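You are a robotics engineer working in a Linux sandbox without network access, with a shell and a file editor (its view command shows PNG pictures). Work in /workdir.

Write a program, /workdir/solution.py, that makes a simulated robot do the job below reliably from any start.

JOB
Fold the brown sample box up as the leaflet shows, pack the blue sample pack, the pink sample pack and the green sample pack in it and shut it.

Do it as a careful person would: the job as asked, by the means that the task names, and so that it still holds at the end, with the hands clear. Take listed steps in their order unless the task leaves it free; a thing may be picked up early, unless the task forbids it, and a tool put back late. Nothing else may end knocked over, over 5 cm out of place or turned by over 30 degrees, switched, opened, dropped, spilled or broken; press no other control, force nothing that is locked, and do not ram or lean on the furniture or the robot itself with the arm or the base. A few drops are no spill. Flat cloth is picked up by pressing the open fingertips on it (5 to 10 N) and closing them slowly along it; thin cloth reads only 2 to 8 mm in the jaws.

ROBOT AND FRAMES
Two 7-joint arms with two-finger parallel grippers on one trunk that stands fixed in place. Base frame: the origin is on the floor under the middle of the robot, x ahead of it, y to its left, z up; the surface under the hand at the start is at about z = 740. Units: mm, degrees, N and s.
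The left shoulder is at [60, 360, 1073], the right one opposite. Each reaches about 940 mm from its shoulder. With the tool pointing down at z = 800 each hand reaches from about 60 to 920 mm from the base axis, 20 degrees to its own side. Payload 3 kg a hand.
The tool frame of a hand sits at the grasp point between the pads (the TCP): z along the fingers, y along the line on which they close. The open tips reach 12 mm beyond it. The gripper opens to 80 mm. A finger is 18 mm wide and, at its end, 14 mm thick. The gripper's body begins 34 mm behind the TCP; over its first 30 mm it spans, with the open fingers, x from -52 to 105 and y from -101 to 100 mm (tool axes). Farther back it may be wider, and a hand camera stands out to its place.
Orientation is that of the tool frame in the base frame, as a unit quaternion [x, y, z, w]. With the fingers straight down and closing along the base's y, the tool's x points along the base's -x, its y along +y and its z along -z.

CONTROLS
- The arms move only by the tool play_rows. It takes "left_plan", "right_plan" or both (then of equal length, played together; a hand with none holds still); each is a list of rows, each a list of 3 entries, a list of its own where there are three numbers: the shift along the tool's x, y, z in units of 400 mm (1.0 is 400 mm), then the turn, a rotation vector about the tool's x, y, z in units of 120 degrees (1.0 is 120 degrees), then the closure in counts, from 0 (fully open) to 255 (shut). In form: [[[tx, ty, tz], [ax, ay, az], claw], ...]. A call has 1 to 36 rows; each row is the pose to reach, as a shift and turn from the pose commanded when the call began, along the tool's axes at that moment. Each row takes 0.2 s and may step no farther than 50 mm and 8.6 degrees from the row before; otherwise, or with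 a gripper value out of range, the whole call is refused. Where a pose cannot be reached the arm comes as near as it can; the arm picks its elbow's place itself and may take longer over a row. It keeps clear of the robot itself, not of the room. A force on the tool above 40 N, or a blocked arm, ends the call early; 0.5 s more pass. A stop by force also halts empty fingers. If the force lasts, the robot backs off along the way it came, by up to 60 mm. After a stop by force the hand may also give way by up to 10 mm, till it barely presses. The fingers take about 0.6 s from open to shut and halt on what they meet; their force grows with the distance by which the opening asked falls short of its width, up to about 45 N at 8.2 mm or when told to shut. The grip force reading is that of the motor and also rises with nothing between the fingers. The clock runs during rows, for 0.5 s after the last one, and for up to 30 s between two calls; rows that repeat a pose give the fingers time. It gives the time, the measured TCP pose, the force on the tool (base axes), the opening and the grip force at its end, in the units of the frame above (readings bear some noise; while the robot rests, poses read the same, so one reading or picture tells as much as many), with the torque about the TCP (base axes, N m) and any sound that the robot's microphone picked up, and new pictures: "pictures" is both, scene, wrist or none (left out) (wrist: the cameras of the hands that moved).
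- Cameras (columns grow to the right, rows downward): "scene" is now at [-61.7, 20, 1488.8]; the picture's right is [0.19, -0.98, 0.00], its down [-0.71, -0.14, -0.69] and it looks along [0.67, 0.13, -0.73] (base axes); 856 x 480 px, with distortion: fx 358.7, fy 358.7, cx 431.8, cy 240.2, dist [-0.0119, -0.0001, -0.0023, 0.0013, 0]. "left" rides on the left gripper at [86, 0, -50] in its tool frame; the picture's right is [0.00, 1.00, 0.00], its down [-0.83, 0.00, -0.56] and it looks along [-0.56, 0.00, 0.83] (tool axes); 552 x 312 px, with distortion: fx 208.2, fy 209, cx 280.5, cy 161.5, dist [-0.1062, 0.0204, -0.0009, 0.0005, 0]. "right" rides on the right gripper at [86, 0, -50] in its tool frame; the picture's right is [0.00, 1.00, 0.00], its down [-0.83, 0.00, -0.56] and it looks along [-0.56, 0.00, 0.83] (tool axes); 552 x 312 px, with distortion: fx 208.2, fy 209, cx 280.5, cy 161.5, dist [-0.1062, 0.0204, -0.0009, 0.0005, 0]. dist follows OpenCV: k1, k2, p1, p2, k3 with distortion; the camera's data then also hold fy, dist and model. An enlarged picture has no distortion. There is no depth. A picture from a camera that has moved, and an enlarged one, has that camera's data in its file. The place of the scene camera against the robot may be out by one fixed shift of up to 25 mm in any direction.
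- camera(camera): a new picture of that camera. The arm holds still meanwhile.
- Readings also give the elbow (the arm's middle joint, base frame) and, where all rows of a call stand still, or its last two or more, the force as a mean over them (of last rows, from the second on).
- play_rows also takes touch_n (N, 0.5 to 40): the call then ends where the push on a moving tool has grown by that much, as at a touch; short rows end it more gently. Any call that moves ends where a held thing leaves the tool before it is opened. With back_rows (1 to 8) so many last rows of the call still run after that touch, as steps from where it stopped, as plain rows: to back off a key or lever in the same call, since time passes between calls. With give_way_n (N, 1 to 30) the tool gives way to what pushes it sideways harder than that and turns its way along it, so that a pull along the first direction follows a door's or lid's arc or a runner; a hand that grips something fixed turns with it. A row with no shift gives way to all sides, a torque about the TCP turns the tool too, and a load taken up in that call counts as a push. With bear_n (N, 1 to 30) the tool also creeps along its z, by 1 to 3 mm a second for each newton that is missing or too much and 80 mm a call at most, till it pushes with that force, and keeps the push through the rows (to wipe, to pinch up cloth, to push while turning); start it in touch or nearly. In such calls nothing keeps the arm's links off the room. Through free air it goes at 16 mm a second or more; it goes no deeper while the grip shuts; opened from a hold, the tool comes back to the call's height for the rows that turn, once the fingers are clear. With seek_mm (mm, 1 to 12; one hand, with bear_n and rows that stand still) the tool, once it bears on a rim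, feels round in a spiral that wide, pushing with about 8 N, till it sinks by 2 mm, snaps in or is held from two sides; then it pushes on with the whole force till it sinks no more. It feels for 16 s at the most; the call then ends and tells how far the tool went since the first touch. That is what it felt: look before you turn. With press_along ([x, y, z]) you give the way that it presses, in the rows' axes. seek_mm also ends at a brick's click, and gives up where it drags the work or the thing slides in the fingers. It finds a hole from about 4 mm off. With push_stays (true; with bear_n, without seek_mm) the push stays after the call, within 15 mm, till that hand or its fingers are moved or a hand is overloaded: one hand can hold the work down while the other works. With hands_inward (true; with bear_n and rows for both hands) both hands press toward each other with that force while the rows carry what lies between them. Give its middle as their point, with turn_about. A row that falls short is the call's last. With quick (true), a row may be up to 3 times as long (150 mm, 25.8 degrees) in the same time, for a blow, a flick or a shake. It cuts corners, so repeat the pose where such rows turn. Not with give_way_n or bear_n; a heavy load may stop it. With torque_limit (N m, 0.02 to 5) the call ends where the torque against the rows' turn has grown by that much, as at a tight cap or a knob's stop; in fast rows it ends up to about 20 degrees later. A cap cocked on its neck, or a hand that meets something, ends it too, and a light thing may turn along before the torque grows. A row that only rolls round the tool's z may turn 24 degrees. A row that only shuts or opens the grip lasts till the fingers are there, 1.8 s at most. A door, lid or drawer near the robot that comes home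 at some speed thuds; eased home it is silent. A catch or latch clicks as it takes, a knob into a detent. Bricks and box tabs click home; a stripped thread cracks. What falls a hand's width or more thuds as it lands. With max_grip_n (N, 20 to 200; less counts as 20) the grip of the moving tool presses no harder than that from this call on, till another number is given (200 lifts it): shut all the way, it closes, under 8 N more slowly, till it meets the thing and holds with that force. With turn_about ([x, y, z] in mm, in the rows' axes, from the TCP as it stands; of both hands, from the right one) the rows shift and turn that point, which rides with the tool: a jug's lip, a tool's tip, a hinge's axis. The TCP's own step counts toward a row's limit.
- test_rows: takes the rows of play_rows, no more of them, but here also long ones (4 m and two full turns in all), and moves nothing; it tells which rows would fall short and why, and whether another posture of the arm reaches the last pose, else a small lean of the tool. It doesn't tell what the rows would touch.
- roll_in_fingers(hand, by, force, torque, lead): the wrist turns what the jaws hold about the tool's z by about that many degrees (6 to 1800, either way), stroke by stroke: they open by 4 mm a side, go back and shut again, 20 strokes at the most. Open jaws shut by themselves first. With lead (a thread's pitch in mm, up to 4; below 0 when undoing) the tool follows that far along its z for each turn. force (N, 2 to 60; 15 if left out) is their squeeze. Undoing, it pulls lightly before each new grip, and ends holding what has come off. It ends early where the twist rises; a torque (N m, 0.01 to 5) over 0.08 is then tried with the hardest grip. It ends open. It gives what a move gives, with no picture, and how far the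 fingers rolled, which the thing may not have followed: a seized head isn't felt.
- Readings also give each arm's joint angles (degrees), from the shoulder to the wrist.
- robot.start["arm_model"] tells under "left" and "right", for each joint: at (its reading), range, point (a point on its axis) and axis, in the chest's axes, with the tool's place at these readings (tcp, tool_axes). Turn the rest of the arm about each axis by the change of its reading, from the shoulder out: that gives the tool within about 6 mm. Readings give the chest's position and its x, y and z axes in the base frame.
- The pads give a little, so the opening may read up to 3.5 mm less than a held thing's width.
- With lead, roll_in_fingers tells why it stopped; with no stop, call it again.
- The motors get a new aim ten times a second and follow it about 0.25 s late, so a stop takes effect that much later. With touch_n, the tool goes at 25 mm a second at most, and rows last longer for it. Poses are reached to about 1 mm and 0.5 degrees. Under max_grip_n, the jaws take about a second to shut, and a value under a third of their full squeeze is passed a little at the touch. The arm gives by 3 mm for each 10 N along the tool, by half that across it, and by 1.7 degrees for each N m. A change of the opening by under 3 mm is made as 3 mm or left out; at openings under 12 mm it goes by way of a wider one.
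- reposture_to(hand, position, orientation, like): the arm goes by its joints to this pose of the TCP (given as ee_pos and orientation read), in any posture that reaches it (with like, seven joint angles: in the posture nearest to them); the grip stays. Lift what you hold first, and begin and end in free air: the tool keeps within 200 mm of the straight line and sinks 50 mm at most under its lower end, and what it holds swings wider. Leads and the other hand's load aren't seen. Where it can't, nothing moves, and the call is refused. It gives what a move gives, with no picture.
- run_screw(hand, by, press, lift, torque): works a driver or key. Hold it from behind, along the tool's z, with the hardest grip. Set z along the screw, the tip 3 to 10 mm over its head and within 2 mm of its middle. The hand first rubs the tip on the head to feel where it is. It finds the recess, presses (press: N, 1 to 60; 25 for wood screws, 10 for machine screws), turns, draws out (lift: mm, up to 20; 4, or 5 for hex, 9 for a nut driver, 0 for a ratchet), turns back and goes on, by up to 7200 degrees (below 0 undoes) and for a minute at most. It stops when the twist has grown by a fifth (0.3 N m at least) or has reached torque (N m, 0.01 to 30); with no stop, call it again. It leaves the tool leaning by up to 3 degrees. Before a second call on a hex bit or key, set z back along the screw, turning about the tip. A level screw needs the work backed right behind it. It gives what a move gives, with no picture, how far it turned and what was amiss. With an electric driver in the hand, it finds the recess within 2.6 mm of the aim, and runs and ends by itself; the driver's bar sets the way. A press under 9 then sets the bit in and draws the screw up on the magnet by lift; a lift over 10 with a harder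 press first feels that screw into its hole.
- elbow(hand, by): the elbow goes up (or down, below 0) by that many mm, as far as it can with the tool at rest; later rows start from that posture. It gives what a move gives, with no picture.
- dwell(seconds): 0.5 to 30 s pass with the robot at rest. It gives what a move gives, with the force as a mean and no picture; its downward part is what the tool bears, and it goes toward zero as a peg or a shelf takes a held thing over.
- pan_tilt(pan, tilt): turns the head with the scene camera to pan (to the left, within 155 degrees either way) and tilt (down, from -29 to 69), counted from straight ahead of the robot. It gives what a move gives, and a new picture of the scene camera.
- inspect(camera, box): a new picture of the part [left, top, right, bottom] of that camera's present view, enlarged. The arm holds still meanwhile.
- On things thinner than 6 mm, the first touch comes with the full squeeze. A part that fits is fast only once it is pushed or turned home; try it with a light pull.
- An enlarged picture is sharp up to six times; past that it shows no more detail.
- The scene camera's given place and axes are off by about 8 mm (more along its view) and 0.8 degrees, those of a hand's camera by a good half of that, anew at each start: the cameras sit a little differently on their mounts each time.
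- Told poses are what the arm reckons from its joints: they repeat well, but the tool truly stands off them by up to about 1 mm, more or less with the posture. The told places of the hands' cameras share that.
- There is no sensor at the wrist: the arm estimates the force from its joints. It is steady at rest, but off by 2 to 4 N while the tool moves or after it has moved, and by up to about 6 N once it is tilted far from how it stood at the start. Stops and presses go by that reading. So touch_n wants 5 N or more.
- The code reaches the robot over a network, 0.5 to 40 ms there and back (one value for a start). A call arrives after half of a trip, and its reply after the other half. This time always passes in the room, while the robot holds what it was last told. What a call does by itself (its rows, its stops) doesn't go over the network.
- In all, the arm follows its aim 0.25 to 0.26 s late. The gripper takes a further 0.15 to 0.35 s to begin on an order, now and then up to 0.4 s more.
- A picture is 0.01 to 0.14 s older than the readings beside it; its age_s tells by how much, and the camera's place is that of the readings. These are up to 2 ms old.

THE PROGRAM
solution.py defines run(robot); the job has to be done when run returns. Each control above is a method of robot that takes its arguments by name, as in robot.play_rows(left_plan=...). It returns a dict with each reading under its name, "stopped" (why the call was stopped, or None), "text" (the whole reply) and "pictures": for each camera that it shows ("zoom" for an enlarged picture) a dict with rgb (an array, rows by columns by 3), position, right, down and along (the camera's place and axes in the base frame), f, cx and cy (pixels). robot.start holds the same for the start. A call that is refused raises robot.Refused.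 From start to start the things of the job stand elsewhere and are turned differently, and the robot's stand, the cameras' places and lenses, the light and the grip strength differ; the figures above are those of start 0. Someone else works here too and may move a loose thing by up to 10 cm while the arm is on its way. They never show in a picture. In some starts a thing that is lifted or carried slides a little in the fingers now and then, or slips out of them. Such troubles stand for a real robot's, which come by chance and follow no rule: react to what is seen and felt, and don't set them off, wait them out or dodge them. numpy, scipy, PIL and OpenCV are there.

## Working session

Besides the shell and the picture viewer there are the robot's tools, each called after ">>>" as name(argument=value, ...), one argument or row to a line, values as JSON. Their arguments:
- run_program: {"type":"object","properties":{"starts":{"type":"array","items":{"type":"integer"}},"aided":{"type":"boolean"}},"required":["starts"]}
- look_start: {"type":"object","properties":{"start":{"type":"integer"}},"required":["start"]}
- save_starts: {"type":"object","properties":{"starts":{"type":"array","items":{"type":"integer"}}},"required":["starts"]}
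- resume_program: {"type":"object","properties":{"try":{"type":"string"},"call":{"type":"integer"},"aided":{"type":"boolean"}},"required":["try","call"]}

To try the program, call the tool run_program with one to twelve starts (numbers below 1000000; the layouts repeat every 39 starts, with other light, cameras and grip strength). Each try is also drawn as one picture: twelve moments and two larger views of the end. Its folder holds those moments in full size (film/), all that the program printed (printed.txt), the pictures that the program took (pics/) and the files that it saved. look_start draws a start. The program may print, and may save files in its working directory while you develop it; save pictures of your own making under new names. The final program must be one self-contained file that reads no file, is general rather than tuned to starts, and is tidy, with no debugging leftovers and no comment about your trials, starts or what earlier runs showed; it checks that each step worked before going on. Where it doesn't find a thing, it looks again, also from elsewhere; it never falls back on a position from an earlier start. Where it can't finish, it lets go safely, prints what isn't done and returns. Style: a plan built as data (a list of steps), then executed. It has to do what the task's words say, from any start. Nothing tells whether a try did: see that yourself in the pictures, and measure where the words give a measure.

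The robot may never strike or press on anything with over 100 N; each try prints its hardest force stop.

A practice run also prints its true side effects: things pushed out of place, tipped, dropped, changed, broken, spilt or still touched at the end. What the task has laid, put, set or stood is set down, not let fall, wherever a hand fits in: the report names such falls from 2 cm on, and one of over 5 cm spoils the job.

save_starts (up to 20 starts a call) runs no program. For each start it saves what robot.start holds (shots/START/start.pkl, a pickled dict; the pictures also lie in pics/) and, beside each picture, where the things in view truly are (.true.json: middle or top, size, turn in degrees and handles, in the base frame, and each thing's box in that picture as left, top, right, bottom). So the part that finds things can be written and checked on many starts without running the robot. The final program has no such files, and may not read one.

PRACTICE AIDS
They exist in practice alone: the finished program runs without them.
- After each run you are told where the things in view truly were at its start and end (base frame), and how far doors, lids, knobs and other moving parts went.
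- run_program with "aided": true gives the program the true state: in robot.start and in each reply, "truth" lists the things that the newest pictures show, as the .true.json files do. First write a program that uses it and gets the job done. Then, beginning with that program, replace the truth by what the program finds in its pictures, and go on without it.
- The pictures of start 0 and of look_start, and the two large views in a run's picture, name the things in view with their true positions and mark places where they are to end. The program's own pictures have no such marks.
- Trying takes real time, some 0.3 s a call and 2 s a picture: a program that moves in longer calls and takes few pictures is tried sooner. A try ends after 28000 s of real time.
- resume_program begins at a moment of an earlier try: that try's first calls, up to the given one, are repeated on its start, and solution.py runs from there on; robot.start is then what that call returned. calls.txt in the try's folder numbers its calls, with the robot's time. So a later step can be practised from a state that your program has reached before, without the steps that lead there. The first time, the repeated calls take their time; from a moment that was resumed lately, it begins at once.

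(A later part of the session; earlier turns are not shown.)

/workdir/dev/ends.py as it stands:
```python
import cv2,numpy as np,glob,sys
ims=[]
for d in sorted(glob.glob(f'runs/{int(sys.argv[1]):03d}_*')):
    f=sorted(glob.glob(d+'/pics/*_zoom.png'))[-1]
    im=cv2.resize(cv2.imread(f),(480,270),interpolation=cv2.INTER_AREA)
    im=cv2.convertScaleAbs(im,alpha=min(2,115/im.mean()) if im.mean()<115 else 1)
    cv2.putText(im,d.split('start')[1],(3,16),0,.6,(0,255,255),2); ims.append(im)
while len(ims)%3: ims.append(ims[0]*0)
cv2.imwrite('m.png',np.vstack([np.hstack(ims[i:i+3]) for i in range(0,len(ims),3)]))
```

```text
truly, at the start (base frame, mm): brown sample box middle [545.0, -80.0, 741.0], turned -167.0 degrees; blue sample pack middle [500.0, 193.0, 749.0], turned 56.0 degrees; brown sample box inside top [546.0, -81.0, 743.0], turned -167.0 degrees; pink sample pack middle [588.0, 221.0, 749.0], turned -90.0 degrees; green sample pack middle [683.0, 252.0, 749.0], turned -89.0 degrees; brown sample box left back ear middle [682.0, -155.0, 741.0], turned to 0.0 degrees (shut 90.0, open 0.0); brown sample box left side middle [658.0, -53.0, 741.0], turned to 0.0 degrees (shut 90.0, open 0.0); brown sample box left lid wing middle [696.0, -259.0, 741.0], turned to 0.0 degrees (shut 90.0, open 0.0); brown sample box back wall middle [570.0, -182.0, 741.0], turned to -0.0 degrees (shut 90.0, open 0.0); brown sample box lid middle [593.0, -280.0, 741.0], turned to 0.0 degrees (shut 90.0, open 0.0); brown sample box left front ear middle [633.0, 52.0, 741.0], turned to -0.0 degrees (shut 90.0, open 0.0); leaflet middle [960.0, -95.0, 873.0], turned -91.0 degrees; brown sample box right back ear middle [457.0, -209.0, 741.0], turned to 0.0 degrees (shut 90.0, open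 0.0); brown sample box lid flap middle [615.0, -374.0, 741.0], turned to 0.0 degrees (shut 90.0, open 0.0); brown sample box front wall middle [521.0, 23.0, 741.0], turned to -0.0 degrees (shut 90.0, open 0.0); brown sample box right lid wing middle [491.0, -308.0, 741.0], turned to 0.0 degrees (shut 90.0, open 0.0)
truly, at the end (base frame, mm): brown sample box middle [580.0, -38.0, 741.0], turned 178.0 degrees; blue sample pack middle [631.0, -37.0, 752.0], turned 88.0 degrees; pink sample pack middle [590.0, -40.0, 752.0], turned -92.0 degrees; green sample pack middle [541.0, -33.0, 752.0], turned -92.0 degrees; brown sample box right back ear middle [513.0, -114.0, 766.0], turned to 89.4 degrees (shut 90.0, open 0.0); brown sample box back wall middle [577.0, -120.0, 766.0], turned to 88.0 degrees (shut 90.0, open 0.0); brown sample box left back ear middle [642.0, -118.0, 766.0], turned to 89.4 degrees (shut 90.0, open 0.0)
truly, parts that move: brown sample box left back ear turns from 90 (shut) to 0 (open) degrees: 0 at the start, -8.1 to 167.1 on the way, 89.4 at the end; brown sample box left side turns from 90 (shut) to 0 (open) degrees: 0 at the start, 0 to 138.4 on the way, 89.6 at the end; brown sample box left lid wing turns from 90 (shut) to 0 (open) degrees: 0 at the start, 0 to 159.3 on the way, 91.7 at the end; brown sample box back wall turns from 90 (shut) to 0 (open) degrees: -0 at the start, -1 to 90.5 on the way, 88 at the end; brown sample box lid turns from 90 (shut) to 0 (open) degrees: 0 at the start, -1.1 to 94.5 on the way, 94.5 at the end; brown sample box left front ear turns from 90 (shut) to 0 (open) degrees: -0 at the start, -8.1 to 137.7 on the way, 89.6 at the end; brown sample box right back ear turns from 90 (shut) to 0 (open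) degrees: 0 at the start, -3.4 to 163.4 on the way, 89.4 at the end; brown sample box lid flap turns from 90 (shut) to 0 (open) degrees: 0 at the start, 0 to 102.6 on the way, 85.3 at the end

start 4081: the program ran to its end; ended at 800 s after 423 calls; force stops 0; side effects: none; picture: runs/136_start4081/film.png
truly, at the start (base frame, mm): brown sample box middle [572.0, -233.0, 741.0], turned 179.0 degrees; blue sample pack middle [505.0, 115.0, 749.0], turned 118.0 degrees; brown sample box inside top [572.0, -234.0, 743.0], turned 179.0 degrees; pink sample pack middle [792.0, 19.0, 749.0], turned -101.0 degrees; green sample pack middle [674.0, 67.0, 749.0], turned -56.0 degrees; brown sample box right back ear middle [454.0, -336.0, 741.0], turned to 0.0 degrees (shut 90.0, open 0.0); brown sample box right side middle [456.0, -230.0, 741.0], turned to 0.0 degrees (shut 90.0, open 0.0); brown sample box back wall middle [570.0, -339.0, 741.0], turned to -0.0 degrees (shut 90.0, open 0.0); brown sample box right lid wing middle [462.0, -440.0, 741.0], turned to 0.0 degrees (shut 90.0, open 0.0); brown sample box right front ear middle [458.0, -123.0, 741.0], turned to -0.0 degrees (shut 90.0, open 0.0); brown sample box lid middle [567.0, -439.0, 741.0], turned to 0.0 degrees (shut 90.0, open 0.0); brown sample box front wall middle [574.0, -127.0, 741.0], turned to -0.0 degrees (shut 90.0, open 0.0); brown sample box wall top middle [574.0, -100.0, 741.0], turned to -0.0 degrees (shut 90.0, open 0.0); brown sample box left back ear middle [685.0, -340.0, 741.0], turned to 0.0 degrees (shut 90.0, open 0.0); brown sample box left side middle [687.0, -235.0, 741.0], turned to 0.0 degrees (shut 90.0, open 0.0); brown sample box inner wall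 middle [575.0, -73.0, 741.0], turned to 0.0 degrees (shut 90.0, open 0.0)
truly, at the end (base frame, mm): brown sample box middle [583.0, -32.0, 741.0], turned 178.0 degrees; blue sample pack middle [633.0, -31.0, 752.0], turned 87.0 degrees; pink sample pack middle [593.0, -32.0, 752.0], turned -93.0 degrees; green sample pack middle [544.0, -30.0, 752.0], turned -92.0 degrees; brown sample box right back ear middle [516.0, -109.0, 766.0], turned to 89.5 degrees (shut 90.0, open 0.0); brown sample box back wall middle [580.0, -114.0, 766.0], turned to 88.4 degrees (shut 90.0, open 0.0)
truly, parts that move: brown sample box right back ear turns from 90 (shut) to 0 (open) degrees: 0 at the start, -6.5 to 162.4 on the way, 89.5 at the end; brown sample box right side turns from 90 (shut) to 0 (open) degrees: 0 at the start, 0 to 137.7 on the way, 89.6 at the end; brown sample box back wall turns from 90 (shut) to 0 (open) degrees: -0 at the start, -1.3 to 90.5 on the way, 88.4 at the end; brown sample box right lid wing turns from 90 (shut) to 0 (open) degrees: 0 at the start, -0.1 to 158.4 on the way, 91.4 at the end; brown sample box right front ear turns from 90 (shut) to 0 (open) degrees: -0 at the start, -6.5 to 135.7 on the way, 89.6 at the end; brown sample box lid turns from 90 (shut) to 0 (open) degrees: 0 at the start, -1 to 94.1 on the way, 94.1 at the end; brown sample box front wall turns from 90 (shut) to 0 (open) degrees: -0 at the start, -0 to 90.7 on the way, 89.4 at the end; brown sample box wall top turns from 90 (shut) to 0 (open) degrees: -0 at the start, -0.4 to 89.1 on the way, 89 at the end
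```

```bash
cd /workdir && python3 dev/ends.py 136; for d in runs/134_* runs/135_* runs/136_*; do printf "%s stops=%s slips=%s edge=%s notdone=%s\n" $(basename $d) $(grep -c "passed its limit" $d/printed.txt) $(grep -c "held thing left" $d/printed.txt) $(grep -c "slipped off" $d/printed.txt) $(grep -c -i "not done\|nothing is done" $d/printed.txt); done; cmp solution.py solution_clean_v11.py && echo same
```

```text
134_start4048 stops=0 slips=1 edge=0 notdone=0
134_start4055 stops=0 slips=0 edge=0 notdone=0
135_start4057 stops=0 slips=0 edge=0 notdone=0
135_start4058 stops=1 slips=0 edge=0 notdone=0
135_start4060 stops=0 slips=0 edge=0 notdone=0
135_start4062 stops=1 slips=0 edge=0 notdone=0
135_start4063 stops=0 slips=0 edge=1 notdone=0
135_start4064 stops=0 slips=0 edge=0 notdone=0
135_start4065 stops=0 slips=1 edge=0 notdone=0
135_start4066 stops=0 slips=0 edge=0 notdone=0
135_start4067 stops=2 slips=1 edge=0 notdone=0
135_start4068 stops=2 slips=0 edge=0 notdone=0
135_start4087 stops=0 slips=0 edge=0 notdone=0
135_start4094 stops=1 slips=0 edge=0 notdone=0
136_start4069 stops=1 slips=0 edge=0 notdone=0
136_start4070 stops=0 slips=0 edge=0 notdone=0
136_start4072 stops=2 slips=0 edge=0 notdone=0
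136_start4073 stops=0 slips=0 edge=0 notdone=0
136_start4074 stops=0 slips=1 edge=0 notdone=0
136_start4075 stops=0 slips=0 edge=0 notdone=0
136_start4076 stops=0 slips=0 edge=0 notdone=0
136_start4077 stops=1 slips=1 edge=0 notdone=0
136_start4078 stops=0 slips=0 edge=0 notdone=0
136_start4079 stops=2 slips=0 edge=0 notdone=0
136_start4080 stops=0 slips=0 edge=0 notdone=0
136_start4081 stops=0 slips=0 edge=0 notdone=0
same
```

View /workdir/m.png

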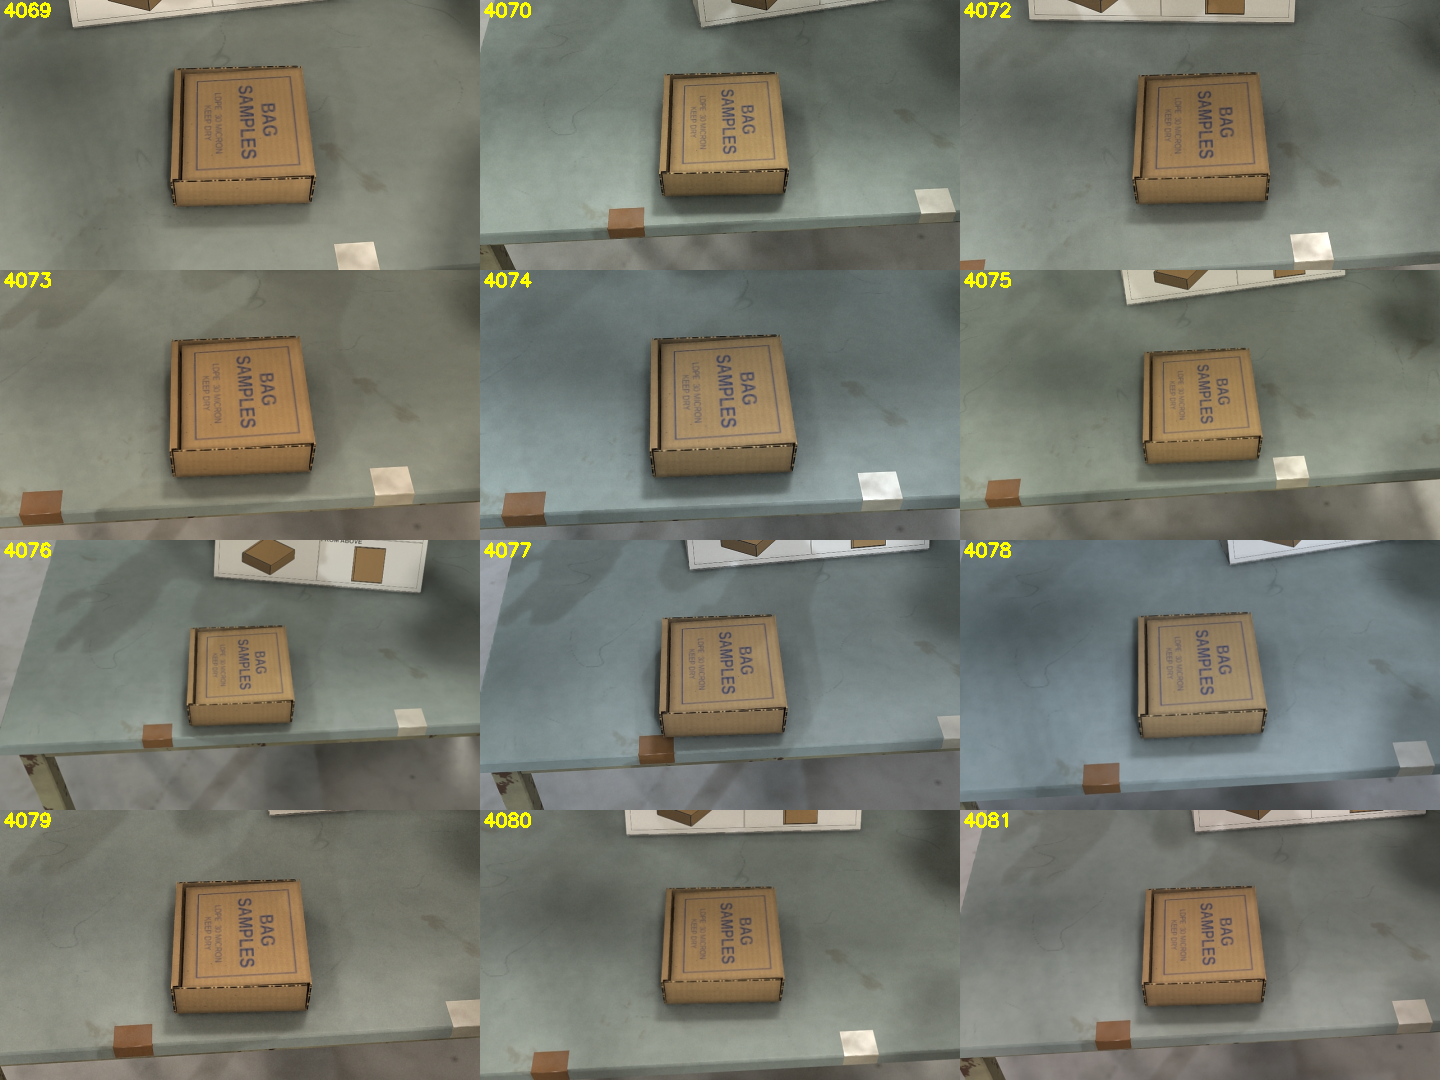

